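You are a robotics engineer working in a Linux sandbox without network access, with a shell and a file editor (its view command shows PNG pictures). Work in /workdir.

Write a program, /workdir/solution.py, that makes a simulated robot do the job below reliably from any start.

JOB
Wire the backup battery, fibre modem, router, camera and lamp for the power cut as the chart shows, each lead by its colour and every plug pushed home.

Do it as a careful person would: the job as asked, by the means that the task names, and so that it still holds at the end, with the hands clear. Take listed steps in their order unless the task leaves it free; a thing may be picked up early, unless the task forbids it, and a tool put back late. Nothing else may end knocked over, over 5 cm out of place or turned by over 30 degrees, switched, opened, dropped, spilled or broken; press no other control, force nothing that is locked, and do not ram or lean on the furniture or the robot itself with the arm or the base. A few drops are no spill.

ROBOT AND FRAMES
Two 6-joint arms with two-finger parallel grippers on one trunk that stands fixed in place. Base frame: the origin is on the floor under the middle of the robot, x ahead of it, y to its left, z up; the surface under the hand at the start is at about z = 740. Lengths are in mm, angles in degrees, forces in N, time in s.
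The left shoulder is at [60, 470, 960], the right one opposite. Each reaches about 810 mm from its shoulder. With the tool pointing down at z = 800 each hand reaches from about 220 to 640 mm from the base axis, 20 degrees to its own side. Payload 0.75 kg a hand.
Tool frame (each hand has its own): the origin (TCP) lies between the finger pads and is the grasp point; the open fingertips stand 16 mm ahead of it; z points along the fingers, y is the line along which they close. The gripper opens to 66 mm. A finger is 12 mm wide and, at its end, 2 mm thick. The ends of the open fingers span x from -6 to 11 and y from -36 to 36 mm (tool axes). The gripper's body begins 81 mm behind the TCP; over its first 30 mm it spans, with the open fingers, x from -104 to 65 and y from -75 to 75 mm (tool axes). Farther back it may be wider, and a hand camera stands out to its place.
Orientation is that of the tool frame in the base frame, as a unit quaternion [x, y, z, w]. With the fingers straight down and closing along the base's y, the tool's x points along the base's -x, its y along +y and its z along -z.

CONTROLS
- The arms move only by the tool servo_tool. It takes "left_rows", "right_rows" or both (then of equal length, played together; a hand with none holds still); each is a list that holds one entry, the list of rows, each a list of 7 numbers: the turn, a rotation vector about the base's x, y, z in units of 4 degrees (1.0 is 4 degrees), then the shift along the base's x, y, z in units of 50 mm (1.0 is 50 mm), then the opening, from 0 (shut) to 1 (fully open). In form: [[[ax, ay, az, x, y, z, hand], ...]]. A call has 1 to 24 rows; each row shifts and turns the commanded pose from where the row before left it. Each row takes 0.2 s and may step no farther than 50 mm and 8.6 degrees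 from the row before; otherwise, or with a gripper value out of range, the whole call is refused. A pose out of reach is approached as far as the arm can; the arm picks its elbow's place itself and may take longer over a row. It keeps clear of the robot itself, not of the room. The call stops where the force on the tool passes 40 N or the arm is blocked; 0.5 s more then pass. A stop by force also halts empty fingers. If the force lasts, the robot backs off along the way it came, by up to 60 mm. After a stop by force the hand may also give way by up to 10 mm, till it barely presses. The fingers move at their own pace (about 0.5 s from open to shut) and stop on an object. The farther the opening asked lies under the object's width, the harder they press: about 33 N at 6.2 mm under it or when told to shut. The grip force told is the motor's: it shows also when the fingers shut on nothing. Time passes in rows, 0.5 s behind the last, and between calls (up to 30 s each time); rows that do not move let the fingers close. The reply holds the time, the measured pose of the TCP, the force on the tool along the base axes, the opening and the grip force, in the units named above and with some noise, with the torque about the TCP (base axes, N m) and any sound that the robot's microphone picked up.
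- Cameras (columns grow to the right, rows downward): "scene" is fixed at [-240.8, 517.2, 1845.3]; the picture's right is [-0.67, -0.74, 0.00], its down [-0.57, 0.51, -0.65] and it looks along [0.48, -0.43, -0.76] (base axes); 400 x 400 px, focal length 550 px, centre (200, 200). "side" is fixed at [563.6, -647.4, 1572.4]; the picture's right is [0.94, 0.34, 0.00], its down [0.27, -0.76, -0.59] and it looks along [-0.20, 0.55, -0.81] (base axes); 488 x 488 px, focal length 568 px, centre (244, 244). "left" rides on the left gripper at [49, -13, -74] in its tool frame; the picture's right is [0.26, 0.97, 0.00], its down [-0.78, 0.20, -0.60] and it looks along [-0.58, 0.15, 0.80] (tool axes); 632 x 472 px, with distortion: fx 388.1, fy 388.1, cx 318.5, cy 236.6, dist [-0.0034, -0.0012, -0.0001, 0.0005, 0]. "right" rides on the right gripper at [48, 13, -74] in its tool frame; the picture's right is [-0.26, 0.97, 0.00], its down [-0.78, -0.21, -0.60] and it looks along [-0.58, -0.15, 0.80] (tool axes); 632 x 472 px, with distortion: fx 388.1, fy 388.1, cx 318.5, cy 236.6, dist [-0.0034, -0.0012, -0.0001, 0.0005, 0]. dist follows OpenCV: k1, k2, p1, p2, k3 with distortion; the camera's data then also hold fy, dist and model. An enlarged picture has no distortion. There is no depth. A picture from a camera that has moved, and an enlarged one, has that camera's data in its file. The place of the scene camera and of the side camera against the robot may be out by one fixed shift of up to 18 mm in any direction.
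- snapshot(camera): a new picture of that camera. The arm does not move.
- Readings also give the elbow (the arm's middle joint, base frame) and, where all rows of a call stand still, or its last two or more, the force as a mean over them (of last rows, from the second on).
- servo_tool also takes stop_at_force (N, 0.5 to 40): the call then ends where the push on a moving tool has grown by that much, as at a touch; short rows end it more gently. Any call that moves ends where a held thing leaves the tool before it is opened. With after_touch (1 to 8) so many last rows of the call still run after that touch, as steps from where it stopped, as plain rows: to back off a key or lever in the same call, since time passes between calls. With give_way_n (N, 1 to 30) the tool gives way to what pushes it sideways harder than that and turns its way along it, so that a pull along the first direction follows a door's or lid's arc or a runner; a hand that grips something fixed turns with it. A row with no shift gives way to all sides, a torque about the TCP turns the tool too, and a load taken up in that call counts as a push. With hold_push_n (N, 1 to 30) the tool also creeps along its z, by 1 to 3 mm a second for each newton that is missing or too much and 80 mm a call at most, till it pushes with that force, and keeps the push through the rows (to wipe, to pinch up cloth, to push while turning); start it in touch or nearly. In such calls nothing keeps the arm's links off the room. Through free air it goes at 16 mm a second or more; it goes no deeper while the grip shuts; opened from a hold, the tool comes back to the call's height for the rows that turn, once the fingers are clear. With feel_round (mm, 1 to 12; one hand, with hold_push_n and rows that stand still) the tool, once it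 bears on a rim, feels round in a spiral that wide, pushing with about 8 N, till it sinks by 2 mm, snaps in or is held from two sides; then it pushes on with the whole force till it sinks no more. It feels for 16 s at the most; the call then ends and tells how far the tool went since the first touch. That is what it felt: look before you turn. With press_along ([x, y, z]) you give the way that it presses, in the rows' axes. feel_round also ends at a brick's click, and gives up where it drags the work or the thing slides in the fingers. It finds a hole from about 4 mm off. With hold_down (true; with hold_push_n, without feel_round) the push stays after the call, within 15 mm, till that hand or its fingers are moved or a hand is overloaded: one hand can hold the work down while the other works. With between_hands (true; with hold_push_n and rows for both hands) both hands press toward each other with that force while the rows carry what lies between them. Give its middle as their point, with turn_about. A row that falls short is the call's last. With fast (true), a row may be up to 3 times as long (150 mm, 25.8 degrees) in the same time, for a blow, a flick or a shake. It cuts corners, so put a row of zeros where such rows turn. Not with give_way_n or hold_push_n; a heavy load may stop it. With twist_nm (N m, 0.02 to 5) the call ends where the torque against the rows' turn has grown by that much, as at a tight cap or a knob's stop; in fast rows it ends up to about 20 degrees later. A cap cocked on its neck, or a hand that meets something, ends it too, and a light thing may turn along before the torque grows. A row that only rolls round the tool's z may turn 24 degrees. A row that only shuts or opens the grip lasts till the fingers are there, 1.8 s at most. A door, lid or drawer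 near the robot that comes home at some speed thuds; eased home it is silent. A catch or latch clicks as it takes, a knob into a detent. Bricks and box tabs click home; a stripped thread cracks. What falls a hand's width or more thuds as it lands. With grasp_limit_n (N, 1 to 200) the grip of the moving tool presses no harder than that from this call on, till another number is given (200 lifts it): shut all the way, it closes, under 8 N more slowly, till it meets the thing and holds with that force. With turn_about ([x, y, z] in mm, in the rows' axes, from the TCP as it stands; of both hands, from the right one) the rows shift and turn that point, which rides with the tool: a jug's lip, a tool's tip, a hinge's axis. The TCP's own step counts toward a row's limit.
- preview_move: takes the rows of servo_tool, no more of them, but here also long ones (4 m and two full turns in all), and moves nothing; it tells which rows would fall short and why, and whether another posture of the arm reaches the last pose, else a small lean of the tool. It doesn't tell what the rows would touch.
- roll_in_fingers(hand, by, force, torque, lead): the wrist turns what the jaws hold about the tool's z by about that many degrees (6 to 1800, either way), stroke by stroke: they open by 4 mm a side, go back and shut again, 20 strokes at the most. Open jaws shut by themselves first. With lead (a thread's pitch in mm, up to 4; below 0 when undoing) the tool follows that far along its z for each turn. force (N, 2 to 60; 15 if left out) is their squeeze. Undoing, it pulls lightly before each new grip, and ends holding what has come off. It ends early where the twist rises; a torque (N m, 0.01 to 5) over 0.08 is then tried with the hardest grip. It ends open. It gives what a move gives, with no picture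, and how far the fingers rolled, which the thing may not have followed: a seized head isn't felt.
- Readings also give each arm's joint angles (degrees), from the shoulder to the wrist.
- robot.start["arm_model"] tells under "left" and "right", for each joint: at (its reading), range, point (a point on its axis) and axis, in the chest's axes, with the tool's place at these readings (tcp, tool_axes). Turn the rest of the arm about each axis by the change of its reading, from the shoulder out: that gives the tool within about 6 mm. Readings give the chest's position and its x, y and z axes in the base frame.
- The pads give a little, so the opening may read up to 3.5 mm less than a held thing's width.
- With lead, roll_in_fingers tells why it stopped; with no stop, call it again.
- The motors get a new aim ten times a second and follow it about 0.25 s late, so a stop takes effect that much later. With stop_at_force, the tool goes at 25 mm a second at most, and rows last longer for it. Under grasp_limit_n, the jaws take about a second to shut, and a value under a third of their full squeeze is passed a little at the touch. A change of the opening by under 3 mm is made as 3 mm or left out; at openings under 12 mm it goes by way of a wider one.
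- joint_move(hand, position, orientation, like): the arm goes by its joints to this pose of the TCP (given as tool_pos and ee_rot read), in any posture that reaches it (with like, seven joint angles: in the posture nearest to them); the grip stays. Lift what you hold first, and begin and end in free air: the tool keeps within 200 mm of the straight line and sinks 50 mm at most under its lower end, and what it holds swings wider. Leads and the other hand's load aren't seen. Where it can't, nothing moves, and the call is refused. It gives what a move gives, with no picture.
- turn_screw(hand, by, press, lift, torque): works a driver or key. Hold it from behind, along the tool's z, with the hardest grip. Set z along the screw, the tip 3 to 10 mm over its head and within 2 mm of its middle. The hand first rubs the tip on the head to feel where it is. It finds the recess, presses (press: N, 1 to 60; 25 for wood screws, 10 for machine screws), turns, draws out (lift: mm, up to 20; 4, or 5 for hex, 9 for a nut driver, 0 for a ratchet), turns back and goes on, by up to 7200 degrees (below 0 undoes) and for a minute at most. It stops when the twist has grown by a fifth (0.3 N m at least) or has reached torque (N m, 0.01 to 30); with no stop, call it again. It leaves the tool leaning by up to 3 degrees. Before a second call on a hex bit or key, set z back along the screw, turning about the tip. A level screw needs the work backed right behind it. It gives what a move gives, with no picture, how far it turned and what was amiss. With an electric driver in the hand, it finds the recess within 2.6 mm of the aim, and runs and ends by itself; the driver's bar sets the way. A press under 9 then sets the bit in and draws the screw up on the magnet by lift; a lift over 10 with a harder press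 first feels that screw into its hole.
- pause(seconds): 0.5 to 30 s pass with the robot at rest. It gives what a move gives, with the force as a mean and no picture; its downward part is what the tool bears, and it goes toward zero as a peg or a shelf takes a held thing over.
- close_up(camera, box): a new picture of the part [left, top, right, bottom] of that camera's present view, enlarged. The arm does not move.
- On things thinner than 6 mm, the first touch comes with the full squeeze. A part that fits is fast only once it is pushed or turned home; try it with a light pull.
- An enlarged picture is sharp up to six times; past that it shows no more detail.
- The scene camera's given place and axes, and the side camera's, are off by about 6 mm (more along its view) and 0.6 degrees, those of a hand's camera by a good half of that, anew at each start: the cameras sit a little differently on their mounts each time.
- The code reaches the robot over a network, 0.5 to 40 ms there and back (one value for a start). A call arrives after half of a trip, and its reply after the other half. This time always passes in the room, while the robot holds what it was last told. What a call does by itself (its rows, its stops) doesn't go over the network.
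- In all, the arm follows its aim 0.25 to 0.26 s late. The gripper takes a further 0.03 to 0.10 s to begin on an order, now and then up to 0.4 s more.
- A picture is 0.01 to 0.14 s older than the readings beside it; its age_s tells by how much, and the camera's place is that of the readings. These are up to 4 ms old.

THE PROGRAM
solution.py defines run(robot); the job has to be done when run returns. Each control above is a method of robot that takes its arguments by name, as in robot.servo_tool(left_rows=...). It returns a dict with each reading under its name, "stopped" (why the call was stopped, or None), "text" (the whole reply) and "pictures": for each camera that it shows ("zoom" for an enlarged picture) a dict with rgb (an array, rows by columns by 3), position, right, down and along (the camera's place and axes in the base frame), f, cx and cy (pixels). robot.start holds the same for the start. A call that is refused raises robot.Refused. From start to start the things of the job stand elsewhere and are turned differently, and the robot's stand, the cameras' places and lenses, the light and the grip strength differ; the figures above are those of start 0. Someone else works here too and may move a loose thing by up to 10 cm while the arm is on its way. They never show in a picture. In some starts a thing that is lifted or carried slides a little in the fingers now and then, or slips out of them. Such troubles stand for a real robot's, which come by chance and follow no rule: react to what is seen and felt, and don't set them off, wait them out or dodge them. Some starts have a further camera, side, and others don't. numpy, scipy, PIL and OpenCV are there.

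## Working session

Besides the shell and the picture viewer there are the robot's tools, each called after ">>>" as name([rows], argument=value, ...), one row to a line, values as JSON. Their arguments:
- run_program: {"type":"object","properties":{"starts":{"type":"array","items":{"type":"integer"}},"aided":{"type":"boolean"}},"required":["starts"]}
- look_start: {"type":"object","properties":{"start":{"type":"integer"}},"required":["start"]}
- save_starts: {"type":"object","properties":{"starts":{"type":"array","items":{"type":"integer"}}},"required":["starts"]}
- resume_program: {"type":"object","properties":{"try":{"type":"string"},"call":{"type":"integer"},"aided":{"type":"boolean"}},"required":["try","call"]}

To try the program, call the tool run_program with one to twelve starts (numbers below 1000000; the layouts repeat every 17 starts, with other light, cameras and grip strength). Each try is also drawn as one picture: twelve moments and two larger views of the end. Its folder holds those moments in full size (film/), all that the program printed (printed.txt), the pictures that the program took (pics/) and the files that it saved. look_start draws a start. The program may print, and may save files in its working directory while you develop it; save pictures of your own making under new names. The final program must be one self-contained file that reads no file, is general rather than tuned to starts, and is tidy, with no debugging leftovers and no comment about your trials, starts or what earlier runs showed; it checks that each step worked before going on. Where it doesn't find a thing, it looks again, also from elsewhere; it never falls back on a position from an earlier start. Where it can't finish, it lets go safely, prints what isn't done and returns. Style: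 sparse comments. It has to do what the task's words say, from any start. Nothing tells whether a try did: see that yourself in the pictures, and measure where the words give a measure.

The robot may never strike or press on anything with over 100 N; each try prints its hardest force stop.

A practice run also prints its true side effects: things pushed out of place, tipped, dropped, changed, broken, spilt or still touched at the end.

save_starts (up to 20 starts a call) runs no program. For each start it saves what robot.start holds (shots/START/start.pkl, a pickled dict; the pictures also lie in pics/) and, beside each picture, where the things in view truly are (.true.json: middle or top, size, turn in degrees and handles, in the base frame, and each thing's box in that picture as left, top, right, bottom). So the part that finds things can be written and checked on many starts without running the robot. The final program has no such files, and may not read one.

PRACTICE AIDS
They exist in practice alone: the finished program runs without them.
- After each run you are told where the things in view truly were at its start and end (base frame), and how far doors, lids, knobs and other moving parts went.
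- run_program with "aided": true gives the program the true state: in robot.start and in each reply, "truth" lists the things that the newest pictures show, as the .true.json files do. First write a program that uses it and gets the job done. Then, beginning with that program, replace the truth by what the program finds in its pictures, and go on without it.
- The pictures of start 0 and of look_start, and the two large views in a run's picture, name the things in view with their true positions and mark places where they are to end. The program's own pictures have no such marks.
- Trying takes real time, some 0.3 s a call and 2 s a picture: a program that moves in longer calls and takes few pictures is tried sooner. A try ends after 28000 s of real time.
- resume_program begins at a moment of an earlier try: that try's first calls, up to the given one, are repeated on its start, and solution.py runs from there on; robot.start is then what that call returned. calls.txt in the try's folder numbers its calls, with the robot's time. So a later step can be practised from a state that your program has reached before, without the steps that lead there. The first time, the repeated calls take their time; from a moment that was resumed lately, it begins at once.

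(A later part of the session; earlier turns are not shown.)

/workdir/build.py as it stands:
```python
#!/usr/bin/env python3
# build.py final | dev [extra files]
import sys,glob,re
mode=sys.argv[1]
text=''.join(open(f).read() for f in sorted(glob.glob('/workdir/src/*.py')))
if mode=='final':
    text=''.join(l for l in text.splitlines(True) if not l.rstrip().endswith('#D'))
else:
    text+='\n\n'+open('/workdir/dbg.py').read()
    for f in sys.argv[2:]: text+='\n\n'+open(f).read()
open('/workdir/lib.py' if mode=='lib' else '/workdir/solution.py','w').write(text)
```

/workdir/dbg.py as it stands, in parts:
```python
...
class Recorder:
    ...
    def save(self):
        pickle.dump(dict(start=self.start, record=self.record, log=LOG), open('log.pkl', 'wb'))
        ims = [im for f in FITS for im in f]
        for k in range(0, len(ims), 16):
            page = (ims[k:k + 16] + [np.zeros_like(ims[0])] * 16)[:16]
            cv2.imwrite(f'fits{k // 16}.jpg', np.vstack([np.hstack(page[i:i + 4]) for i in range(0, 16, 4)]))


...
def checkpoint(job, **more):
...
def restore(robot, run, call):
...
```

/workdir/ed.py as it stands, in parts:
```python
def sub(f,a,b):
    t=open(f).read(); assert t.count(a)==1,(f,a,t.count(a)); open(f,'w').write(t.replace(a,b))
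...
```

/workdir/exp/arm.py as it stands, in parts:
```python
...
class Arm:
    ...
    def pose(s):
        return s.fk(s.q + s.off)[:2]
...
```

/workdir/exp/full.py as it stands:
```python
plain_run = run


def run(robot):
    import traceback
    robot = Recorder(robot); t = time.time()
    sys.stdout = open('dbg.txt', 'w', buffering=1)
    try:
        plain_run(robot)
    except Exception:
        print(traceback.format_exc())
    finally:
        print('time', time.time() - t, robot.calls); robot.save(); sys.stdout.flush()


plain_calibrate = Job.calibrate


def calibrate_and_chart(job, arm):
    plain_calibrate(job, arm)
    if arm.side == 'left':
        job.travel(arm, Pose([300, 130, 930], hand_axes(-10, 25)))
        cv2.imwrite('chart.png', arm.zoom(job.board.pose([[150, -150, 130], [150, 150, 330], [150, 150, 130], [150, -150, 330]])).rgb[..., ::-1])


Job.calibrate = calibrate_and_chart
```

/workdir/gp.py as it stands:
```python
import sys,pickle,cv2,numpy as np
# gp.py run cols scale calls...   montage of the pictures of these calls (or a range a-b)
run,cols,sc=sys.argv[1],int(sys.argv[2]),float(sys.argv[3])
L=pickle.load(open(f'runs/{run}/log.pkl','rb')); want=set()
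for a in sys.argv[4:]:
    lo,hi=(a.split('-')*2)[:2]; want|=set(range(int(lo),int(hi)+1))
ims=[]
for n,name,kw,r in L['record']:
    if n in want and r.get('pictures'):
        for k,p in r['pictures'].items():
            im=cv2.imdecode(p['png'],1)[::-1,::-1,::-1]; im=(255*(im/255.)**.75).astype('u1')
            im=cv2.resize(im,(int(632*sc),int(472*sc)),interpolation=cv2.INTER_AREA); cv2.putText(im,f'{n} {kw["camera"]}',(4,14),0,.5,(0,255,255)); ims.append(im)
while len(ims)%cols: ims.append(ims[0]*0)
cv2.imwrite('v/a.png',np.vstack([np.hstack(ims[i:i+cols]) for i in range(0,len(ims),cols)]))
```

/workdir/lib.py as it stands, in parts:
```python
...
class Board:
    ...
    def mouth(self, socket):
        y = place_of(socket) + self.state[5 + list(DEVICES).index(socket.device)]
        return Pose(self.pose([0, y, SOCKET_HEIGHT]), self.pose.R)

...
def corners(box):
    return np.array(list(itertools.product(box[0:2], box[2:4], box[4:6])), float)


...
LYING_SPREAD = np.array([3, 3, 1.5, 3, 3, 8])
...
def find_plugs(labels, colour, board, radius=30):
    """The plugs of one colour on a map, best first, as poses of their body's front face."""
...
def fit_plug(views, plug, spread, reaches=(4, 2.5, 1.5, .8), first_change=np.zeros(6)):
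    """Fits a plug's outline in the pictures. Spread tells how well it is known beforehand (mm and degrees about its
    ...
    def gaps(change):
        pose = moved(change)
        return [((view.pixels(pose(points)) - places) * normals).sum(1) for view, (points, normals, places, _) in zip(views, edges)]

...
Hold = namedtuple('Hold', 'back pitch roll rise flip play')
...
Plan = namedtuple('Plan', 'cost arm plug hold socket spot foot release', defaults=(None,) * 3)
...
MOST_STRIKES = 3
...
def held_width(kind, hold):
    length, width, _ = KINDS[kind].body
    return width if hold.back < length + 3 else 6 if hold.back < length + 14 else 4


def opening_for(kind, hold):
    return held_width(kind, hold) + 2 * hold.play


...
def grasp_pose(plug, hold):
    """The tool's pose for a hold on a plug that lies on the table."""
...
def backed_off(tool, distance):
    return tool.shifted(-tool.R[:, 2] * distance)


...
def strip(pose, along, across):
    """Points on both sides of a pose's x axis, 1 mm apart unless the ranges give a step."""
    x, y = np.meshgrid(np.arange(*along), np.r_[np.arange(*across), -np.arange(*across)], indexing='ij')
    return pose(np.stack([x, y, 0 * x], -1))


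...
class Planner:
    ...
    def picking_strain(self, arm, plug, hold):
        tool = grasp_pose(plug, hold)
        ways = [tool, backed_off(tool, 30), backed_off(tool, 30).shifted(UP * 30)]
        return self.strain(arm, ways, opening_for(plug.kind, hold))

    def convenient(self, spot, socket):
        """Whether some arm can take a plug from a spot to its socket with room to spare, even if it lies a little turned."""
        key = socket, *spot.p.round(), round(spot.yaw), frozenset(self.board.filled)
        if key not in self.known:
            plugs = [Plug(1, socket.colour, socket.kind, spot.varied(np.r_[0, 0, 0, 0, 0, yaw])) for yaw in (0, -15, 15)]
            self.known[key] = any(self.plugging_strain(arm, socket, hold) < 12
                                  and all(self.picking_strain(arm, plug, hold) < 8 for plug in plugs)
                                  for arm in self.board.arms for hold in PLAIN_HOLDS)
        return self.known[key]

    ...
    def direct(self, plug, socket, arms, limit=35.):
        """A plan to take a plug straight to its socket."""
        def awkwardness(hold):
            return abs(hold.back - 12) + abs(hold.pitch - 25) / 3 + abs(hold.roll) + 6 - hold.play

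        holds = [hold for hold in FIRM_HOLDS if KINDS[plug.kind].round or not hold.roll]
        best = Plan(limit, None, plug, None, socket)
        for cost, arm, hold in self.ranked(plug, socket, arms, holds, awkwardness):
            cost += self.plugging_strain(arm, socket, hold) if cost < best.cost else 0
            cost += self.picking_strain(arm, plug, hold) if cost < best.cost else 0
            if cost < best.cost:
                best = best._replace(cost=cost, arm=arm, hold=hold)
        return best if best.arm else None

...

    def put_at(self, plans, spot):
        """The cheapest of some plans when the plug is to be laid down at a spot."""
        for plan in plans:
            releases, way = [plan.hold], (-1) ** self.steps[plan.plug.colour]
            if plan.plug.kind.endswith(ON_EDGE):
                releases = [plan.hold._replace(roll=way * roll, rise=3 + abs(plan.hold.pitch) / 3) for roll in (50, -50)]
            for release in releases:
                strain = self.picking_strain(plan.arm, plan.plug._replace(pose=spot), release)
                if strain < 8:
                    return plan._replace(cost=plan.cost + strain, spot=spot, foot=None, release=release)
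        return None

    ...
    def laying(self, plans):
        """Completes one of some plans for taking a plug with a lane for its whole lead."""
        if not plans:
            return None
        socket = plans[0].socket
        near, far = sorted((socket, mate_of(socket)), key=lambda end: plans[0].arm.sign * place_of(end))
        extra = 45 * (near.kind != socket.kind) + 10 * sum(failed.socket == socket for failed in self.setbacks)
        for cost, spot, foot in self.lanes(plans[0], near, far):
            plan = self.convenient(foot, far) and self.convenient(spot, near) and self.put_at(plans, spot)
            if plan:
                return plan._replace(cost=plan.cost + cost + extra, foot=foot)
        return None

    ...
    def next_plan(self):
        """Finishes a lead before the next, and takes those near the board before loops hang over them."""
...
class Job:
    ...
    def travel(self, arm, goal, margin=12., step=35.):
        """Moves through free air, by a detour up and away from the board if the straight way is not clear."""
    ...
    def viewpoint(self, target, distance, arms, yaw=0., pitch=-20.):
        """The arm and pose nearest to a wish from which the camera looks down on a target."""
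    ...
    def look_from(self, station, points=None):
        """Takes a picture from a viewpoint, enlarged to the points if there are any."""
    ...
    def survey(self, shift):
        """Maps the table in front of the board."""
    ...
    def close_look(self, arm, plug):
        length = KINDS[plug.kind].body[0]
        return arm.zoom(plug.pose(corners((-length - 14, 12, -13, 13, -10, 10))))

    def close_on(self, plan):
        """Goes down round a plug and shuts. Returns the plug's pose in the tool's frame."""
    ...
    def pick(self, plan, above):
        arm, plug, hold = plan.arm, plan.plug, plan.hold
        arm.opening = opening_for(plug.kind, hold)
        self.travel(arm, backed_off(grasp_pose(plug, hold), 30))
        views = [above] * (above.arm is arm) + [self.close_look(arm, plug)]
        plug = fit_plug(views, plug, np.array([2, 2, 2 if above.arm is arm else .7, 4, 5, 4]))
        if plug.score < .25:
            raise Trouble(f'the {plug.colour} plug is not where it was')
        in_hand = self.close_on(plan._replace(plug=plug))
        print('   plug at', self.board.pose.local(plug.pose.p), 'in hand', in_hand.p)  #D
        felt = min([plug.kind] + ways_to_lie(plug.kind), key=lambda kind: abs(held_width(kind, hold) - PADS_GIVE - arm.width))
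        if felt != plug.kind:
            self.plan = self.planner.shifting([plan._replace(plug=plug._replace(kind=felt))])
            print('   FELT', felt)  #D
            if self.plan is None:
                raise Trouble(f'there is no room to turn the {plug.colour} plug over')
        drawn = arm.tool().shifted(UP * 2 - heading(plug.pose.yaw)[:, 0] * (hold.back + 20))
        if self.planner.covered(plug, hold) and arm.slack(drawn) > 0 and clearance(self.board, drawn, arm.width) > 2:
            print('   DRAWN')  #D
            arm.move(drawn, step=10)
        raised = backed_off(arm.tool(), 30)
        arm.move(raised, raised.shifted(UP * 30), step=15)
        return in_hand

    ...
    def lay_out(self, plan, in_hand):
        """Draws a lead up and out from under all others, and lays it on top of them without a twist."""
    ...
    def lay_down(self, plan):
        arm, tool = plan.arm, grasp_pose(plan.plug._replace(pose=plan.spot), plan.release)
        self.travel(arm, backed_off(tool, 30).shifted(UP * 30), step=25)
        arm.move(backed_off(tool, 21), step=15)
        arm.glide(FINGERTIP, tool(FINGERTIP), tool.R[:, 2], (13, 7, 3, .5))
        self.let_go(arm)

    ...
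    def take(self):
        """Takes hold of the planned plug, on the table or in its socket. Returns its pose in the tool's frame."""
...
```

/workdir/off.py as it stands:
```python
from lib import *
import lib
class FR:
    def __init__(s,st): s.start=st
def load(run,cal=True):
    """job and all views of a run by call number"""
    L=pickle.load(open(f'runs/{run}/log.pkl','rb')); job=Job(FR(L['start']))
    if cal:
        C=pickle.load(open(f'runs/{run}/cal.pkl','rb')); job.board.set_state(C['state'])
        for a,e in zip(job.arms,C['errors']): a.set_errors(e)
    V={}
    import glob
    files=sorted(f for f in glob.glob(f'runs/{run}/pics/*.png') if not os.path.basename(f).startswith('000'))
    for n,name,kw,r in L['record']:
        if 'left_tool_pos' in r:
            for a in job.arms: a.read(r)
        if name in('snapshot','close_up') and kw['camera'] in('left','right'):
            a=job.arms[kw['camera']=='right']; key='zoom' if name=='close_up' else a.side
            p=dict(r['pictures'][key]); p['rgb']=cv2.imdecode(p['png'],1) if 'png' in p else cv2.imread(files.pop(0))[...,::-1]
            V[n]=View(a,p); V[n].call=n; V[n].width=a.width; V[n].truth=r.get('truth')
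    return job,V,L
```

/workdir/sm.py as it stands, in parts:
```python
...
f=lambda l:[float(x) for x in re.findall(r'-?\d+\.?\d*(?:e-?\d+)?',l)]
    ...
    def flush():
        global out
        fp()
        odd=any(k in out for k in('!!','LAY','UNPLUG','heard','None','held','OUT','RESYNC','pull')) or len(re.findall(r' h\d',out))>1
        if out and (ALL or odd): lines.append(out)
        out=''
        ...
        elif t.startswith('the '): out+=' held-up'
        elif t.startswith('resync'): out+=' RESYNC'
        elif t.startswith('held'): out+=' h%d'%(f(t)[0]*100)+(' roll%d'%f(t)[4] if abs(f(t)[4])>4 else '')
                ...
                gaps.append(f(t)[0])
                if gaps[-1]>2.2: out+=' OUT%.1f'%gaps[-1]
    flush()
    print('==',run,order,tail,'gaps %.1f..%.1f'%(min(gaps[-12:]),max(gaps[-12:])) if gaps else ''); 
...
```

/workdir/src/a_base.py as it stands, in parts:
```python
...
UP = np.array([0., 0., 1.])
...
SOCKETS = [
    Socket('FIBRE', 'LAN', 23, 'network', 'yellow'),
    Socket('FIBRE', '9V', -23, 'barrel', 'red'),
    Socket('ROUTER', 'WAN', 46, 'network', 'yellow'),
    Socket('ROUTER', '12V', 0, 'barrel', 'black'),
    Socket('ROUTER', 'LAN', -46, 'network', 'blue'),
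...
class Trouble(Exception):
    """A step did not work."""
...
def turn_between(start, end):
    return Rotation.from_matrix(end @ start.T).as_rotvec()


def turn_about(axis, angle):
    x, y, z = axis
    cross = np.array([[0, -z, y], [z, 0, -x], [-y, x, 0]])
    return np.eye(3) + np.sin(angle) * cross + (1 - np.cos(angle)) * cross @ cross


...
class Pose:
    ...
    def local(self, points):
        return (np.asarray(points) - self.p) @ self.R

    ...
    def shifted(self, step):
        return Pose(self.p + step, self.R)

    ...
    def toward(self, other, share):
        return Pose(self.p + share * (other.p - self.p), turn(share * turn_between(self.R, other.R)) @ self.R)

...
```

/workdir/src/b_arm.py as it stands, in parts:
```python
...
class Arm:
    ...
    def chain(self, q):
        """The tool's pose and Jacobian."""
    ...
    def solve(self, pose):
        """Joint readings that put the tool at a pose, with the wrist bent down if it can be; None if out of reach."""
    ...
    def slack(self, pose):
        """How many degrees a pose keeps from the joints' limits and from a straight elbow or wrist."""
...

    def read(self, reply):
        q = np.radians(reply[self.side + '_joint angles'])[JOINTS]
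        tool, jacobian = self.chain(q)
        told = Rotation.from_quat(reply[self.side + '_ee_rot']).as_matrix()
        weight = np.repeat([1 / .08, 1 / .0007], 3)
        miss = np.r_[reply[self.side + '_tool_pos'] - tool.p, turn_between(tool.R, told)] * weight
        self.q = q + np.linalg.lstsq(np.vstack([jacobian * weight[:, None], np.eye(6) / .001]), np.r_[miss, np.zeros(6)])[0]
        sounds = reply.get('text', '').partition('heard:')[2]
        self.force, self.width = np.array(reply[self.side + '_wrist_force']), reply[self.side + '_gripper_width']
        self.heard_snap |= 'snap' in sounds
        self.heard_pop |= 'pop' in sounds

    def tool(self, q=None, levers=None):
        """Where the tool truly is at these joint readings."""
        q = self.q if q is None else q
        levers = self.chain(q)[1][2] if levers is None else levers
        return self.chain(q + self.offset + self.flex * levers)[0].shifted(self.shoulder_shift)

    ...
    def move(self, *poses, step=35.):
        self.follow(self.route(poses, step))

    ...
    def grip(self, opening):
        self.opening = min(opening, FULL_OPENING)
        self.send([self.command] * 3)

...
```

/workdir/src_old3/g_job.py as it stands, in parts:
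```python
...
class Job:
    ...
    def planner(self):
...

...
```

View /workdir/v/c.png

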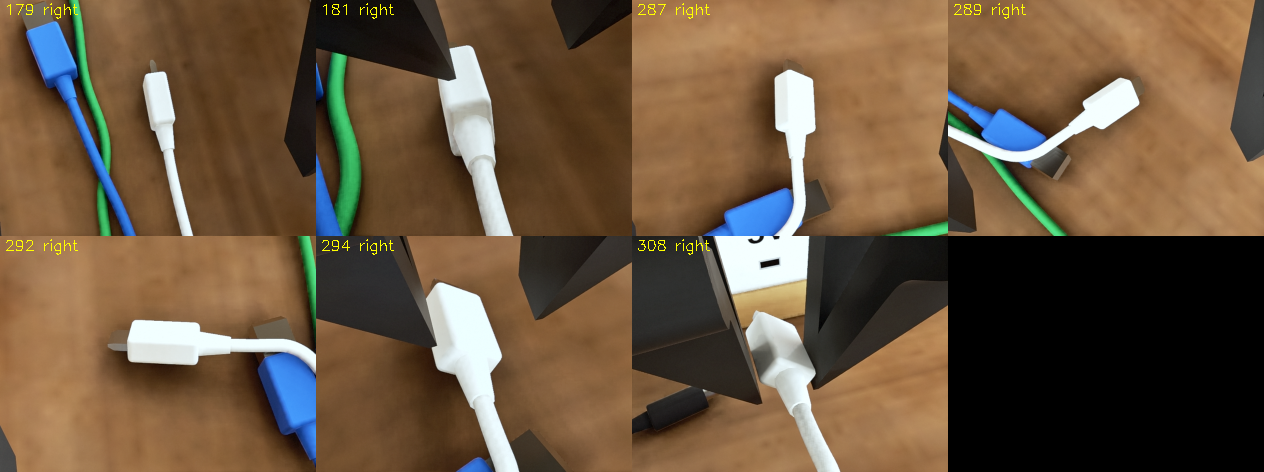

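View /workdir/v/a.png

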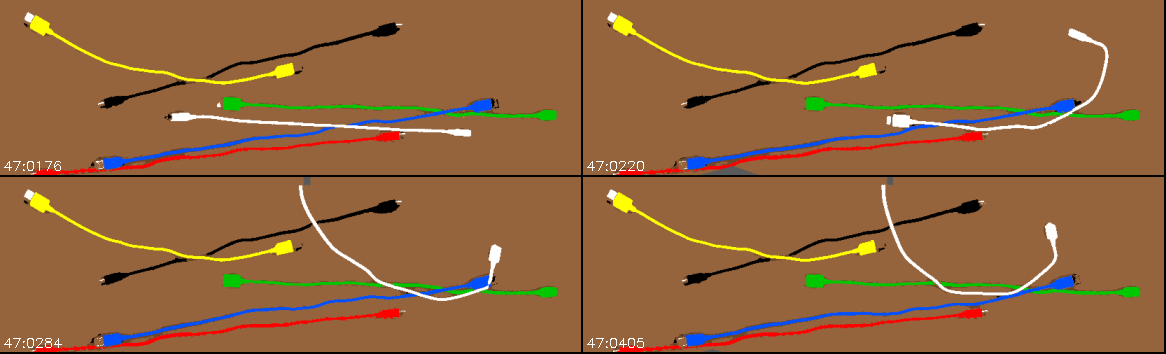

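```bash
cd /workdir && head -3 runs/026_start47/calls.txt; tail -2 runs/026_start47/calls.txt; ls runs/026_start47 | tr '\n' ' '; cat > exp/twist.py <<'EOF'
def run(robot):
    import traceback
    robot = Recorder(robot); sys.stdout = open('dbg.txt', 'w', buffering=1)
    try:
        job, _ = restore(robot, '026_start47', 457); arm = job.arms[1]
        def views(tag, pose):
            for yaw, pitch in ((0, -20), (0, 15)):
                st = job.viewpoint(pose([-12, 0, 0]), 130, [arm], pose.yaw + yaw, pitch)
                if st: job.look_from(st, pose(corners((-45, 20, -25, 25, 0, 0)))); print(tag, robot.calls)
        def found():
            job.survey((0, 0)); plugs = find_plugs(job.planner.labels, 'white', job.board); print([(p.score, p.kind, job.board.pose.local(p.pose.p), p.pose.yaw) for p in plugs]); return plugs
        plug = find_plugs(job.planner.labels, 'white', job.board)[0]
        views('before', plug.pose)
        job.plan = job.planner.next_plan(); ih = job.take(); job.lay_out(job.plan, ih); job.lay_down(job.plan)
        for p in found(): views('after lay', p.pose)
        checkpoint(job)
    except Exception: print(traceback.format_exc())
    finally: robot.save(); sys.stdout.flush()
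EOF
./build.py dev exp/twist.py
```

```text
1 2.8 s servo_tool
2 5.8 s servo_tool
3 5.8 s snapshot
490 854.6 s servo_tool
491 856.0 s servo_tool
calls.txt ck176.pkl ck220.pkl ck239.pkl ck284.pkl ck308.pkl ck331.pkl ck354.pkl ck405.pkl ck431.pkl ck457.pkl dbg.txt film film.png fits0.jpg fits1.jpg fits2.jpg fits3.jpg fits4.jpg fits5.jpg log.pkl map0176.png map0220.png map0284.png map0405.png map0431.png map0457.png pics printed.txt solution.py 
```

>>> resume_program(try="026_start47", call=457)

```text
start 47: the program ran to its end; ended at 883 s after 50 calls; force stops 0; side effects: none; picture: runs/027_start47/film.png
truly, at the start (base frame, mm): yellow lead middle [444.0, -15.0, 743.0]; yellow plug middle [452.0, 169.0, 746.0], turned -5.0 degrees; yellow plug middle [456.0, -199.0, 746.0], turned -171.0 degrees; white lead middle [441.0, -231.0, 743.0]; white plug middle [467.0, -31.0, 745.0], turned -10.0 degrees; white plug middle [423.0, -430.0, 744.0], turned 177.0 degrees; black lead middle [396.0, -130.0, 743.0]; black plug middle [340.0, 65.0, 746.0], turned 16.0 degrees; black plug middle [449.0, -327.0, 746.0], turned -165.0 degrees; green lead middle [330.0, -331.0, 743.0]; green plug middle [338.0, -105.0, 745.0], turned -2.0 degrees; green plug middle [321.0, -555.0, 744.0], turned -178.0 degrees; red lead middle [264.0, -85.0, 743.0]; red plug middle [291.0, -332.0, 746.0], turned -174.0 degrees; blue lead middle [295.0, -199.0, 743.0]; blue plug middle [253.0, 67.0, 746.0], turned 8.0 degrees
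truly, at the end (base frame, mm): yellow lead middle [389.0, 0.0, 745.0]; yellow plug middle [449.0, 172.0, 746.0], turned -30.0 degrees; yellow plug middle [385.0, -181.0, 746.0], turned -166.0 degrees; white lead middle [321.0, -229.0, 747.0]; white plug middle [320.0, -29.0, 745.0], turned 179.0 degrees; white plug middle [372.0, -396.0, 750.0], turned 63.0 degrees; black lead middle [395.0, -130.0, 743.0]; black plug middle [341.0, 66.0, 746.0], turned 15.0 degrees; black plug middle [445.0, -328.0, 746.0], turned -166.0 degrees; green lead middle [330.0, -331.0, 743.0]; green plug middle [338.0, -105.0, 745.0], turned -2.0 degrees; green plug middle [321.0, -555.0, 744.0], turned -178.0 degrees; red lead middle [264.0, -85.0, 743.0]; red plug middle [238.0, 163.0, 746.0], turned 4.0 degrees; red plug middle [291.0, -332.0, 746.0], turned -174.0 degrees; blue lead middle [290.0, -198.0, 743.0]
```

```bash
cd /workdir && grep -v "^   fit\|dangle\|   push" runs/027_start47/dbg.txt | cut -c1-200 | head -40; python3 gp.py 027_start47 4 0.5 1-600
```

```text
   lead white 3 [(0.91, 'usb-c', -70.0, -298.0, 6)]
PLAN 457 Socket(device='BACKUP', label='USB A', y=-23, kind='usb-a', colour='white') 23 right (12, 25, 0, 0.7, 0, 6) UNPLUG [-170.  126.    5.] [-110. -300.    5.]
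   at grasp [0.14 0.15 0.59] [-0.11 -0.09  0.03]
   grip 15.9 [17, np.int64(10)]
  NOTE 473 814.2 None ['heard: pop']
[(0.9483606219291687, 'usb-c', array([-105.41, -258.27,    4.5 ]), np.float64(-23.903372597912043)), (0.9381734728813171, 'usb-a', array([-170. ,  124.5,    5. ]), np.float64(90.09661310367605))]
CHECKPOINT 507
```

View /workdir/v/a.png

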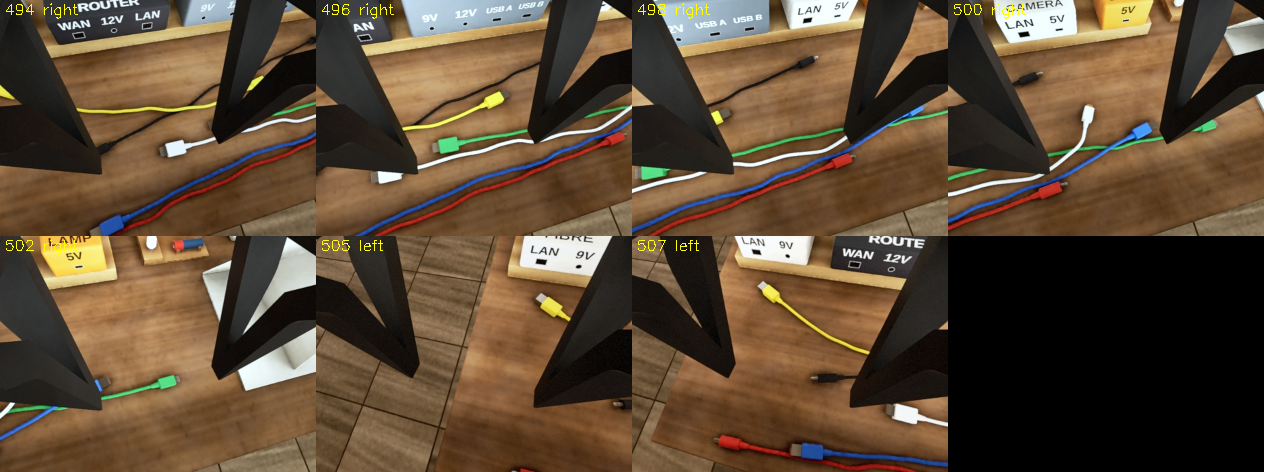

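```bash
cd /workdir && cat > exp/twist.py <<'EOF'
def run(robot):
    import traceback
    robot = Recorder(robot); sys.stdout = open('dbg.txt', 'w', buffering=1)
    try:
        job, _ = restore(robot, '027_start47', 507); arm = job.arms[1]
        def views(tag, pose):
            for yaw, pitch in ((0, -20), (0, 15)):
                st = job.viewpoint(pose([-12, 0, 0]), 170, [arm], pose.yaw + yaw, pitch)
                if st: v = job.look_from(st, pose(corners((-45, 20, -25, 25, 0, 0)))); print(tag, robot.calls)
            return v
        plug = [p for p in find_plugs(job.planner.labels, 'white', job.board) if p.kind == 'usb-c'][0]
        views('before', plug.pose)
        # twist the green usb-a plug (flat) by 45 degrees and let go
        plug = [p for p in find_plugs(job.planner.labels, 'yellow', job.board)]
        plug = min(plug, key=lambda p: p.pose.p[1])
        for roll in (35, 55):
            v = views('yellow', plug.pose); plug = fit_plug([v], plug, LYING_SPREAD, (6, 4, 2.5, 1.5, .8))
            hold = Hold(12, 10, 0, .7, 0, 6); plan = Plan(0, arm, plug, hold, SOCKETS[0]); job.plan = plan
            arm.opening = opening_for(plug.kind, hold); job.travel(arm, backed_off(grasp_pose(plug, hold), 30)); job.close_look(arm, plug)
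            job.close_on(plan); tool = arm.tool(); axis = plug.pose.R[:, 0]; c = plug.pose([-12, 0, 0])
            R = turn_about(axis, np.radians(roll)); goal = Pose(c + R @ (tool.p - c) + UP * 4, R @ tool.R); print('slack', arm.slack(goal))
            if arm.slack(goal) < 0: R = R.T; goal = Pose(c + R @ (tool.p - c) + UP * 4, R @ tool.R); print('slack', arm.slack(goal))
            arm.move(tool.shifted(UP * 8), goal.shifted(UP * 4), goal, step=10); job.close_look(arm, plug); arm.grip(arm.width + 8); job.close_look(arm, plug)
            arm.load = np.zeros((0, 3)); arm.move(backed_off(arm.tool(), 30), step=10)
        views('yellow', plug.pose)
    except Exception: print(traceback.format_exc())
    finally: robot.save(); sys.stdout.flush()
EOF
./build.py dev exp/twist.py
```

```text
(no output)
```

>>> resume_program(try="027_start47", call=507)

```text
start 47: the program ran to its end; ended at 963 s after 42 calls; force stops 0; side effects: none; picture: runs/028_start47/film.png
truly, at the start (base frame, mm): yellow lead middle [444.0, -15.0, 743.0]; yellow plug middle [452.0, 169.0, 746.0], turned -5.0 degrees; yellow plug middle [456.0, -199.0, 746.0], turned -171.0 degrees; white lead middle [441.0, -231.0, 743.0]; white plug middle [467.0, -31.0, 745.0], turned -10.0 degrees; white plug middle [423.0, -430.0, 744.0], turned 177.0 degrees; black lead middle [396.0, -130.0, 743.0]; black plug middle [340.0, 65.0, 746.0], turned 16.0 degrees; black plug middle [449.0, -327.0, 746.0], turned -165.0 degrees; green lead middle [330.0, -331.0, 743.0]; green plug middle [338.0, -105.0, 745.0], turned -2.0 degrees; green plug middle [321.0, -555.0, 744.0], turned -178.0 degrees; red lead middle [264.0, -85.0, 743.0]; red plug middle [291.0, -332.0,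 746.0], turned -174.0 degrees; blue lead middle [295.0, -199.0, 743.0]; blue plug middle [253.0, 67.0, 746.0], turned 8.0 degrees
truly, at the end (base frame, mm): yellow lead middle [359.0, -146.0, 744.0]; yellow plug middle [394.0, 22.0, 746.0], turned -24.0 degrees; yellow plug middle [401.0, -204.0, 747.0], turned 1.0 degrees; white lead middle [321.0, -229.0, 747.0]; white plug middle [320.0, -29.0, 745.0], turned 179.0 degrees; white plug middle [372.0, -396.0, 750.0], turned 63.0 degrees; black lead middle [395.0, -130.0, 743.0]; black plug middle [341.0, 66.0, 746.0], turned 15.0 degrees; black plug middle [444.0, -328.0, 746.0], turned -166.0 degrees; green lead middle [326.0, -331.0, 743.0]; green plug middle [336.0, -105.0, 745.0], turned -7.0 degrees; green plug middle [321.0, -555.0, 744.0], turned -178.0 degrees; red lead middle [264.0, -85.0, 743.0]; red plug middle [238.0, 163.0, 746.0], turned 4.0 degrees; red plug middle [291.0, -332.0, 746.0], turned -174.0 degrees; blue lead middle [290.0, -198.0, 743.0]
```

```bash
cd /workdir && cat runs/028_start47/dbg.txt | cut -c1-200 | head -40; python3 gp.py 028_start47 4 0.5 1-600
```

```text
before 510
yellow 512
yellow 514
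   fit 514 v1 yellow network 1.00 [-1.35  0.01  0.99  0.21 -0.99  3.11]
   at grasp [-0.03 -0.39  0.4 ] [ 0.14 -0.38  0.35]
   grip 13.0 [14, np.int64(12)]
slack 14.206890239720419
yellow 537
yellow 539
   fit 539 v1 yellow network 0.08 [-0.86  1.06 -0.33  0.27  0.09  1.79]
   at grasp [ 0.12 -0.25 -0.1 ] [ 0.23 -0.33  0.3 ]
   grip 0.0 [14, np.int64(12)]
Traceback (most recent call last):
  File "solution.py", line 1791, in run
    job.close_on(plan); tool = arm.tool(); axis = plug.pose.R[:, 0]; c = plug.pose([-12, 0, 0])
    ~~~~~~~~~~~~^^^^^^
  File "solution.py", line 1353, in close_on
    raise Trouble(f'the fingers did not shut on the sides of the {plug.colour} plug')
<run_path>.Trouble: the fingers did not shut on the sides of the yellow plug
```

View /workdir/v/a.png

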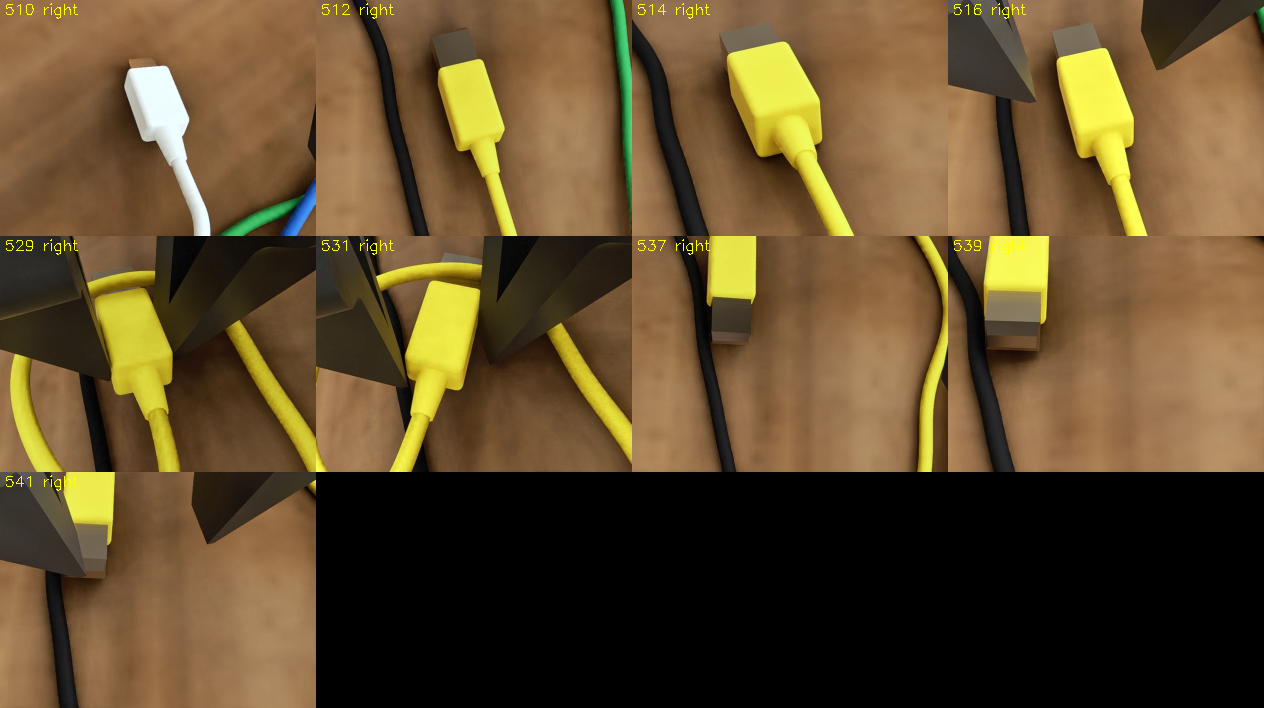

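```bash
cd /workdir && cat lg.py; python3 lg.py 026_start47 188-205 | cut -c1-190; python3 lg.py 028_start47 523-534 | cut -c1-190
```

```text
import sys,pickle,numpy as np
np.set_printoptions(precision=1,suppress=True,linewidth=200)
# lg.py run a-b : command vs measured joints
L=pickle.load(open(f'runs/{sys.argv[1]}/log.pkl','rb')); a,b=map(int,sys.argv[2].split('-'))
R={n:(name,kw,r) for n,name,kw,r in L['record']}
for _,n,side,c,q,sag,F,w in L['log']:
    if a<=n<=b:
        name,kw,r=R[n]; rows=len(kw[side+'_rows'][0])
        extra=[l for l in r['text'].split('\n') if not l.startswith(('left_','right_','chest','clock','stops so far'))]
        print(n,side[0],rows,'q',np.degrees(q).round().astype(int),'c-q',np.degrees(c-q),'sag',np.degrees(sag) if '-s' in sys.argv else '','p',np.round(r[side+'_tool_pos']).astype(int),'F',F.round().astype(int),w,(' '.join(extra))[:int(sys.argv[3]) if len(sys.argv)>3 else 150])
188 r 2 q [ 31  24 135 -35  47 156] c-q [-1.3  1.   0.4 -0.  -2.  -0.2] sag  p [ 294 -429  759] F [2 4 5] 21.3 right joints allow a turn about the tool's z of: [20.0, -330.0]
189 r 3 q [ 31  24 135 -35  47 156] c-q [-1.3  1.1  0.3 -0.4 -2.1 -0.2] sag  p [ 293 -429  759] F [0 4 6] 7.8 right joints allow a turn about the tool's z of: [20.0, -330.0]
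190 r 6 q [ 33  14 133 -28  58 149] c-q [-0.8 -0.4 -0.2  0.6 -1.8 -1.4] sag  p [ 293 -413  813] F [-1 -1 -6] 7.8 right joints allow a turn about the tool's z of: [20.0, -320.0]
191 r 24 q [ 35   8 133 -51  53 104] c-q [-0.5  0.6 -0.3  0.3 -0.4 -0.9] sag  p [ 364 -407  859] F [ 4  4 -3] 7.8 right joints allow a turn about the tool's z of: [70.0, -270.0]
192 r 24 q [ 35   8 134 -53  52 -18] c-q [ 0.5  1.1  0.4 -2.9  0.   3.1] sag  p [ 368 -406  859] F [ 2  1 -2] 7.8 right joints allow a turn about the tool's z of: [190.0, -150.0]
193 r 24 q [  37    9  134  -60   54 -135] c-q [-0.4 -0.   1.4 -2.1 -2.3  1.1] sag  p [ 376 -404  862] F [1 0 2] 7.8 right joints allow a turn about the tool's z of: [310.0, -40.0]
194 r 16 q [  46   21  143  -82   55 -136] c-q [-0.4  0.5  0.9 -2.1 -1.3  2.3] sag  p [ 352 -402  815] F [2 0 3] 7.8 right joints allow a turn about the tool's z of: [310.0, -40.0]
195 r 4 q [  45   29  142  -90   55 -124] c-q [-0.8  0.7  0.1 -2.6 -0.9  2.3] sag  p [ 361 -404  784] F [-3 -3  4] 7.8 right joints allow a turn about the tool's z of: [300.0, -50.0]
196 r 2 q [  43   30  142  -92   55 -124] c-q [-1.   0.8  0.  -2.8 -1.1  2.4] sag  p [ 367 -407  781] F [-3 -1  5] 7.8 right joints allow a turn about the tool's z of: [300.0, -50.0]
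197 r 2 q [  42   31  141  -93   55 -123] c-q [-1.1  0.8  0.  -2.8 -1.1  2.4] sag  p [ 371 -410  778] F [-4 -1  5] 7.8 right joints allow a turn about the tool's z of: [290.0, -50.0]
198 r 2 q [  41   31  141  -94   55 -123] c-q [-1.   0.8 -0.  -2.7 -1.   2.3] sag  p [ 374 -412  775] F [-3 -1  4] 7.8 right joints allow a turn about the tool's z of: [290.0, -50.0]
199 r 2 q [  41   32  141  -95   55 -123] c-q [-1.   0.8 -0.  -2.8 -1.   2.3] sag  p [ 375 -413  774] F [-4 -1  5] 7.8 right joints allow a turn about the tool's z of: [290.0, -50.0]
200 r 3 q [  41   32  141  -95   55 -123] c-q [-1.   0.8 -0.  -3.  -1.   2.4] sag  p [ 375 -414  774] F [-1  0  1] 21.9 right joints allow a turn about the tool's z of: [290.0, -50.0]
201 r 4 q [  48   26  143  -85   55 -126] c-q [-0.3 -0.2  0.7 -2.  -0.9  1.3] sag  p [ 350 -393  795] F [ 3  3 -7] 21.9 right joints allow a turn about the tool's z of: [300.0, -40.0]
202 r 24 q [  53   14  135  -64   41 -105] c-q [-0.4 -0.6  0.8 -3.9 -1.7  4.6] sag  p [ 341 -289  820] F [-1 -1 -5] 65.9 right joints allow a turn about the tool's z of: [280.0, -70.0]
203 r 24 q [ 52  12 134 -61  37  13] c-q [ 0.9  0.5 -0.2 -2.5  0.9  3.8] sag  p [ 343 -276  825] F [ 2  3 -3] 65.9 right joints allow a turn about the tool's z of: [160.0, -190.0]
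204 r 24 q [ 53  12 133 -59  37 135] c-q [ 0.   0.2 -0.5  0.6 -0.6 -0.2] sag  p [ 343 -263  831] F [ 0 -3 -1] 65.9 right joints allow a turn about the tool's z of: [40.0, -310.0]
205 r 24 q [53 25 93  0 58 81] c-q [ 0.   0.4 -0.7  1.2  0.  -1.2] sag  p [ 333 -102  867] F [-5 -8  0] 65.9 right joints allow a turn about the tool's z of: [90.0, -250.0]
523 r 2 q [ 46  38  95 -10  53 127] c-q [-0.3 -0.5 -0.4  0.1  0.4 -0. ] sag  p [ 384 -181  759] F [1 1 2] 25.9 right joints allow a turn about the tool's z of: [40.0, -300.0]
524 r 3 q [ 46  38  95 -10  53 127] c-q [-0.3 -0.6 -0.4  0.   0.3 -0.1] sag  p [ 384 -182  759] F [0 0 4] 13.0 right joints allow a turn about the tool's z of: [40.0, -300.0]
525 r 24 q [ 53  31 114 -51  32 106] c-q [ 0.2 -1.5 -0.4  0.3  0.4 -1.2] sag  p [ 381 -187  764] F [ 4  4 -4] 13.0 right joints allow a turn about the tool's z of: [70.0, -280.0]
526 r 24 q [ 54  31 116 -61  33  -8] c-q [ 0.  -1.3 -0.2  0.2  0.1 -1.1] sag  p [ 382 -188  766] F [ 3  3 -3] 13.0 right joints allow a turn about the tool's z of: [180.0, -160.0]
527 r 24 q [  55   31  118  -72   32 -121] c-q [ 0.2 -0.9 -0.4  0.6  0.3 -1.4] sag  p [ 381 -186  769] F [ 1  2 -1] 13.0 right joints allow a turn about the tool's z of: [290.0, -50.0]
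528 r 10 q [  56   32  119  -76   32 -158] c-q [ 0.1 -0.4 -1.   0.1  0.2 -0.2] sag  p [ 380 -186  761] F [-2 -3  4] 13.0 right joints allow a turn about the tool's z of: [330.0, -10.0]
530 r 3 q [  55   32  119  -76   32 -158] c-q [ 0.3 -0.3 -0.9  0.1  0.3 -0.2] sag  p [ 381 -185  762] F [ 1 -1  0] 21.1 right joints allow a turn about the tool's z of: [330.0, -10.0]
532 r 5 q [  58   27  121  -71   34 -162] c-q [-0.  -1.6 -0.3  0.7  0.1 -1.3] sag  p [ 362 -185  784] F [ 4  5 -6] 21.1 right joints allow a turn about the tool's z of: [330.0, -10.0]
533 r 24 q [ 56  26 120 -62  31 -51] c-q [-0.3 -1.4 -1.   0.3  0.1 -0. ] sag  p [ 364 -184  786] F [ 1  2 -4] 65.9 right joints allow a turn about the tool's z of: [220.0, -120.0]
534 r 24 q [ 54  25 119 -54  28  59] c-q [-0.4 -1.5 -0.9 -0.2 -0.1  0.4] sag  p [ 366 -181  788] F [ 0 -1 -4] 65.9 right joints allow a turn about the tool's z of: [110.0, -230.0]
```

```bash
cd /workdir && cat > t40.py <<'EOF'
import sys,pickle,glob,numpy as np
# long wrist turns while holding
for run in sorted(r for a in sys.argv[1:] for r in glob.glob(f'runs/{a}*')):
    try: L=pickle.load(open(f'{run}/log.pkl','rb'))['log']
    except Exception: continue
    plans=[l for l in open(f'{run}/dbg.txt') if l.startswith('PLAN')]
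    seg=[]; out=[]
    for e in L+[(0,0,0,0,0,0,0,66)]:
        if 1<e[7]<17.5: seg.append(e)
        elif seg:
            q=np.degrees([s[4][5] for s in seg])
            if np.ptp(q)>170:
                p=[l for l in plans if int(l.split()[1])<=seg[0][1]][-1]
                out.append((seg[0][1],seg[0][2][0],int(q[0]),int(q.min()),int(q.max()),int(q[-1]),'LAY' if 'LAY' in p or 'UNPLUG' in p else 'direct' if p.strip().endswith('None') else 'shift'))
            seg=[]
    print(run[5:],out)
EOF
python3 t40.py 019 021 025
```

```text
019_start11 [(491, 'r', -71, -71, 101, 85, 'direct'), (773, 'r', -75, -75, 96, 83, 'direct'), (2018, 'r', 109, -174, 128, 111, 'direct'), (2133, 'r', -125, -127, 74, -127, 'direct')]
019_start13 [(1020, 'r', -100, -100, 83, 66, 'direct')]
019_start14 []
019_start15 [(149, 'r', -78, -113, 77, -110, 'direct'), (759, 'r', -103, -103, 109, 65, 'direct'), (970, 'r', -158, -158, 146, 67, 'direct'), (1073, 'l', -167, -167, 140, 75, 'direct')]
019_start16 [(151, 'l', -38, -86, 111, -86, 'direct')]
019_start17 []
019_start18 []
019_start19 []
019_start20 []
019_start21 [(371, 'l', -109, -109, 112, 99, 'direct')]
019_start22 []
019_start23 []
021_start24 [(452, 'r', -22, -117, 115, -4, 'direct'), (549, 'r', -1, -104, 90, 78, 'direct'), (672, 'r', -58, -93, 83, 63, 'direct')]
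021_start25 [(216, 'r', -74, -105, 82, 72, 'direct'), (416, 'r', -115, -115, 82, 71, 'direct'), (611, 'r', -57, -97, 86, 73, 'direct')]
021_start26 [(391, 'r', -61, -121, 80, 66, 'direct'), (617, 'r', -35, -98, 82, 56, 'direct')]
021_start27 [(661, 'r', -71, -99, 71, 56, 'direct')]
021_start28 [(276, 'r', -126, -126, 125, 58, 'direct'), (389, 'r', -8, -106, 94, 52, 'direct'), (598, 'r', -83, -99, 111, 93, 'direct'), (981, 'r', -159, -166, 161, 72, 'direct')]
021_start29 [(781, 'l', -99, -99, 95, 59, 'direct')]
021_start30 [(472, 'r', -142, -142, 97, 83, 'direct'), (699, 'r', -96, -102, 74, -83, 'direct'), (811, 'r', -139, -139, 92, 47, 'direct'), (944, 'r', -95, -95, 82, -62, 'direct')]
021_start31 [(393, 'r', -40, -93, 86, 74, 'direct')]
021_start32 [(490, 'r', -58, -104, 107, 94, 'direct')]
021_start33 []
021_start35 [(520, 'r', 62, -109, 97, 62, 'direct'), (894, 'r', -97, -97, 78, 66, 'direct'), (1413, 'l', -113, -113, 67, -73, 'direct'), (1510, 'l', -150, -150, 120, 108, 'direct')]
021_start37 [(299, 'r', -96, -96, 76, 64, 'direct')]
025_start34 [(379, 'r', 145, -119, 145, -57, 'LAY'), (528, 'l', 67, -114, 108, -27, 'LAY')]
025_start36 [(335, 'l', 140, -109, 140, -26, 'LAY'), (987, 'r', 135, -102, 136, -50, 'LAY'), (1262, 'r', 138, -103, 138, -27, 'LAY'), (1431, 'r', 127, -86, 127, -27, 'LAY')]
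025_start38 [(95, 'r', 144, -104, 144, -30, 'LAY'), (259, 'l', 129, -113, 129, -32, 'LAY')]
025_start45 [(138, 'r', 142, -117, 142, -64, 'LAY'), (267, 'r', 154, -132, 154, -132, 'LAY'), (315, 'r', -128, -128, 95, 81, 'direct'), (469, 'r', 116, -110, 116, -6, 'LAY'), (631, 'r', 134, -94, 134, -29, 'LAY'), (962, 'r', 74, -123, 105, -107, 'LAY'), (1074, 'r', -131, -131, 100, 88, 'direct'), (1242, 'r', 164, -6, 164, -5, 'direct'), (1304, 'r', 139, -110, 139, -36, 'LAY'), (1499, 'r', 155, -100, 155, -68, 'LAY'), (1813, 'r', 71, -105, 93, -54, 'LAY')]
025_start46 [(97, 'l', 120, -112, 120, -36, 'LAY'), (266, 'r', 149, -117, 149, -58, 'LAY'), (315, 'r', 130, -105, 130, -31, 'LAY'), (860, 'l', 143, -87, 143, 10, 'LAY')]
025_start47 [(944, 'l', 123, -130, 129, 27, 'LAY'), (1203, 'r', -64, -64, 114, 97, 'direct'), (1321, 'r', 111, -89, 111, -38, 'LAY'), (1691, 'r', -127, -127, 109, 96, 'direct')]
```

```bash
cd /workdir && cat ed.py && python3 - <<'EOF'
from ed import *
sub(B, '''    def read(self, reply):
''', '''    def long_way_round(self, start, end):
        """Whether the wrist's limit makes it turn against the short way between two poses."""
        halfway = self.chain((self.solve(start) + self.solve(end)) / 2)[0]
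        return np.linalg.norm(turn_between(halfway.R, start.toward(end, .5).R)) > np.pi / 2

    def read(self, reply):
''')
sub(F, '''            cost += self.picking_strain(arm, plug, hold) if cost < best.cost else 0
            if cost < best.cost:
                best = best._replace(cost=cost, arm=arm, hold=hold)
''', '''            cost += self.picking_strain(arm, plug, hold) if cost < best.cost else 0
            if cost < best.cost and not self.twists(arm, plug, hold, self.board.mouth(socket), hold._replace(roll=0)):
                best = best._replace(cost=cost, arm=arm, hold=hold)
''')
sub(F, '''    def convenient(self, spot, socket):
''', '''    def twists(self, arm, plug, hold, goal, release):
        """Whether carrying a plug to a pose would put a turn into its cable."""
        return arm.long_way_round(grasp_pose(plug, hold), grasp_pose(plug._replace(pose=goal), release))

    def convenient(self, spot, socket):
''')
sub(F, '''    def put_at(self, plans, spot):
        """The cheapest of some plans when the plug is to be laid down at a spot."""
''', '''    def put_at(self, plans, spot, foot=None):
        """The cheapest of some plans when the plug is to be laid down at a spot."""
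''')
sub(F, '''                if strain < 8:
                    return plan._replace(cost=plan.cost + strain, spot=spot, foot=None, release=release)
''', '''                if strain < 8 and (foot or not self.twists(plan.arm, plan.plug, plan.hold, spot, release)):
                    return plan._replace(cost=plan.cost + strain, spot=spot, foot=foot, release=release)
''')
sub(F, '''and self.put_at(plans, spot)
            if plan:
                return plan._replace(cost=plan.cost + cost + extra, foot=foot)
''', '''and self.put_at(plans, spot, foot)
            if plan:
                return plan._replace(cost=plan.cost + cost + extra)
''')
sub(G, '''                raise Trouble(f'there is no room to turn the {plug.colour} plug over')
''', '''                raise Trouble(f'there is no room to turn the {plug.colour} plug over')
        elif plan.spot is None and arm.width > held_width(felt, hold):
            self.planner.strikes[plug.colour] = MOST_STRIKES
            raise Trouble(f'the {plug.colour} plug lies askew')
''')
EOF
./build.py lib; cat t39.py
```

```text
def sub(f,a,b):
    t=open(f).read(); assert t.count(a)==1,(f,a,t.count(a)); open(f,'w').write(t.replace(a,b))
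def cut(f,a,b,new):
    t=open(f).read(); i=t.index(a); j=t.index(b,i) if b else len(t); open(f,'w').write(t[:i]+new+t[j:])
A,B,C,D,E,F,G=[f'/workdir/src/{n}.py' for n in 'a_base b_arm c_board d_space e_table f_plan g_job'.split()]
from off import *
import glob,io,contextlib
# t39.py run:call,... plan at checkpoints
class R:
    start=None; calls=0
for a in sys.argv[1:]:
    run,calls=a.split(':')
    for c in calls.split(','):
        job,_=restore(R(),run,int(c)); pl=job.planner; B=job.board.pose
        half=[c for c in COLOURS if len(pl.plugged(c))==1]; pl.on_top=half[0] if half else pl.on_top
        buf=io.StringIO(); t=time.time()
        with contextlib.redirect_stdout(buf): plan=pl.next_plan()
        s=f'{run[-2:]}:{c} t{time.time()-t:.0f} '
        if plan:
            s+=f'{plan.plug.colour} c{plan.cost:.0f} {plan.arm.side[0]} {plan.socket.device[:3]} '+','.join(map(str,plan.hold))+(' UNPLUG' if plan.socket in job.board.filled else ' COVERED' if pl.covered(plan.plug,plan.hold) else '')
            if plan.spot: s+=f' spot {B.local(plan.spot.p)[:2].round()} {plan.spot.yaw:.0f}'
            if plan.foot: s+=f' foot {B.local(plan.foot.p)[:2].round()}'
        print(s)
```

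```bash
cd /workdir && python3 t39.py 025_start47:83,161,1102 025_start34:366,681 025_start45:619 2>&1 | tail; python3 - <<'EOF'
import re
t=open('/workdir/sm.py').read()
t=t.replace("        elif t.startswith('resync')","        elif t.startswith(('FELT','DRAWN')): out+=' '+t\n        elif t.startswith('share'): out+=' sh%.1f'%f(t)[0]\n        elif t.startswith('resync')")
t=t.replace("'RESYNC','pull'))","'RESYNC','pull','FELT','DRAWN','YAW',' sh'))")
t=t.replace("                if gaps[-1]>2.2: out+=' OUT%.1f'%gaps[-1]","                if gaps[-1]>2.2: out+=' OUT%.1f'%gaps[-1]\n                if abs(int(t.split()[-1]))>6: out+=' YAW'+''.join(t.split()[2:-1])+':'+t.split()[-1]")
t=t.replace("odd=any(k in out for k in('!!','LAY',","odd=any(k in out for k in('!!','RELAY',")
open('/workdir/sm.py','w').write(t)
EOF
./build.py dev exp/full.py; cp -r src src_old5
```

```text
47:83 t2 white c15 r BAC 30,10,-15,0.3,0,6 spot [-170.  126.] 90 foot [-110. -300.]
47:161 t0 white c18 r CAM 12,20,0,0.7,0,6
47:1102 t2 green c25 r BAC 12,10,0,0.7,0,6 COVERED spot [-100.   55.] 90 foot [-160. -420.]
34:366 t0 black c10 r BAC 12,10,0,0.7,0,6 spot [-130.  109.] 90 foot [-130. -320.]
34:681 t0 black c35 l ROU 12,25,0,0.7,0,6 UNPLUG spot [-137.  -42.] -76 foot [-190.  360.]
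45:619 t2 red c41 r BAC 30,10,0,0.3,0,6 spot [-170.  202.] 90 foot [-110. -320.]
```

```bash
cd /workdir && ls runs | tail -4 && tail -5 solution.py && python3 -c "import ast;ast.parse(open('solution.py').read());print('ok')"
```

```text
025_start47
026_start47
027_start47
028_start47
        job.travel(arm, Pose([300, 130, 930], hand_axes(-10, 25)))
        cv2.imwrite('chart.png', arm.zoom(job.board.pose([[150, -150, 130], [150, 150, 330], [150, 150, 130], [150, -150, 330]])).rgb[..., ::-1])


Job.calibrate = calibrate_and_chart
ok
```

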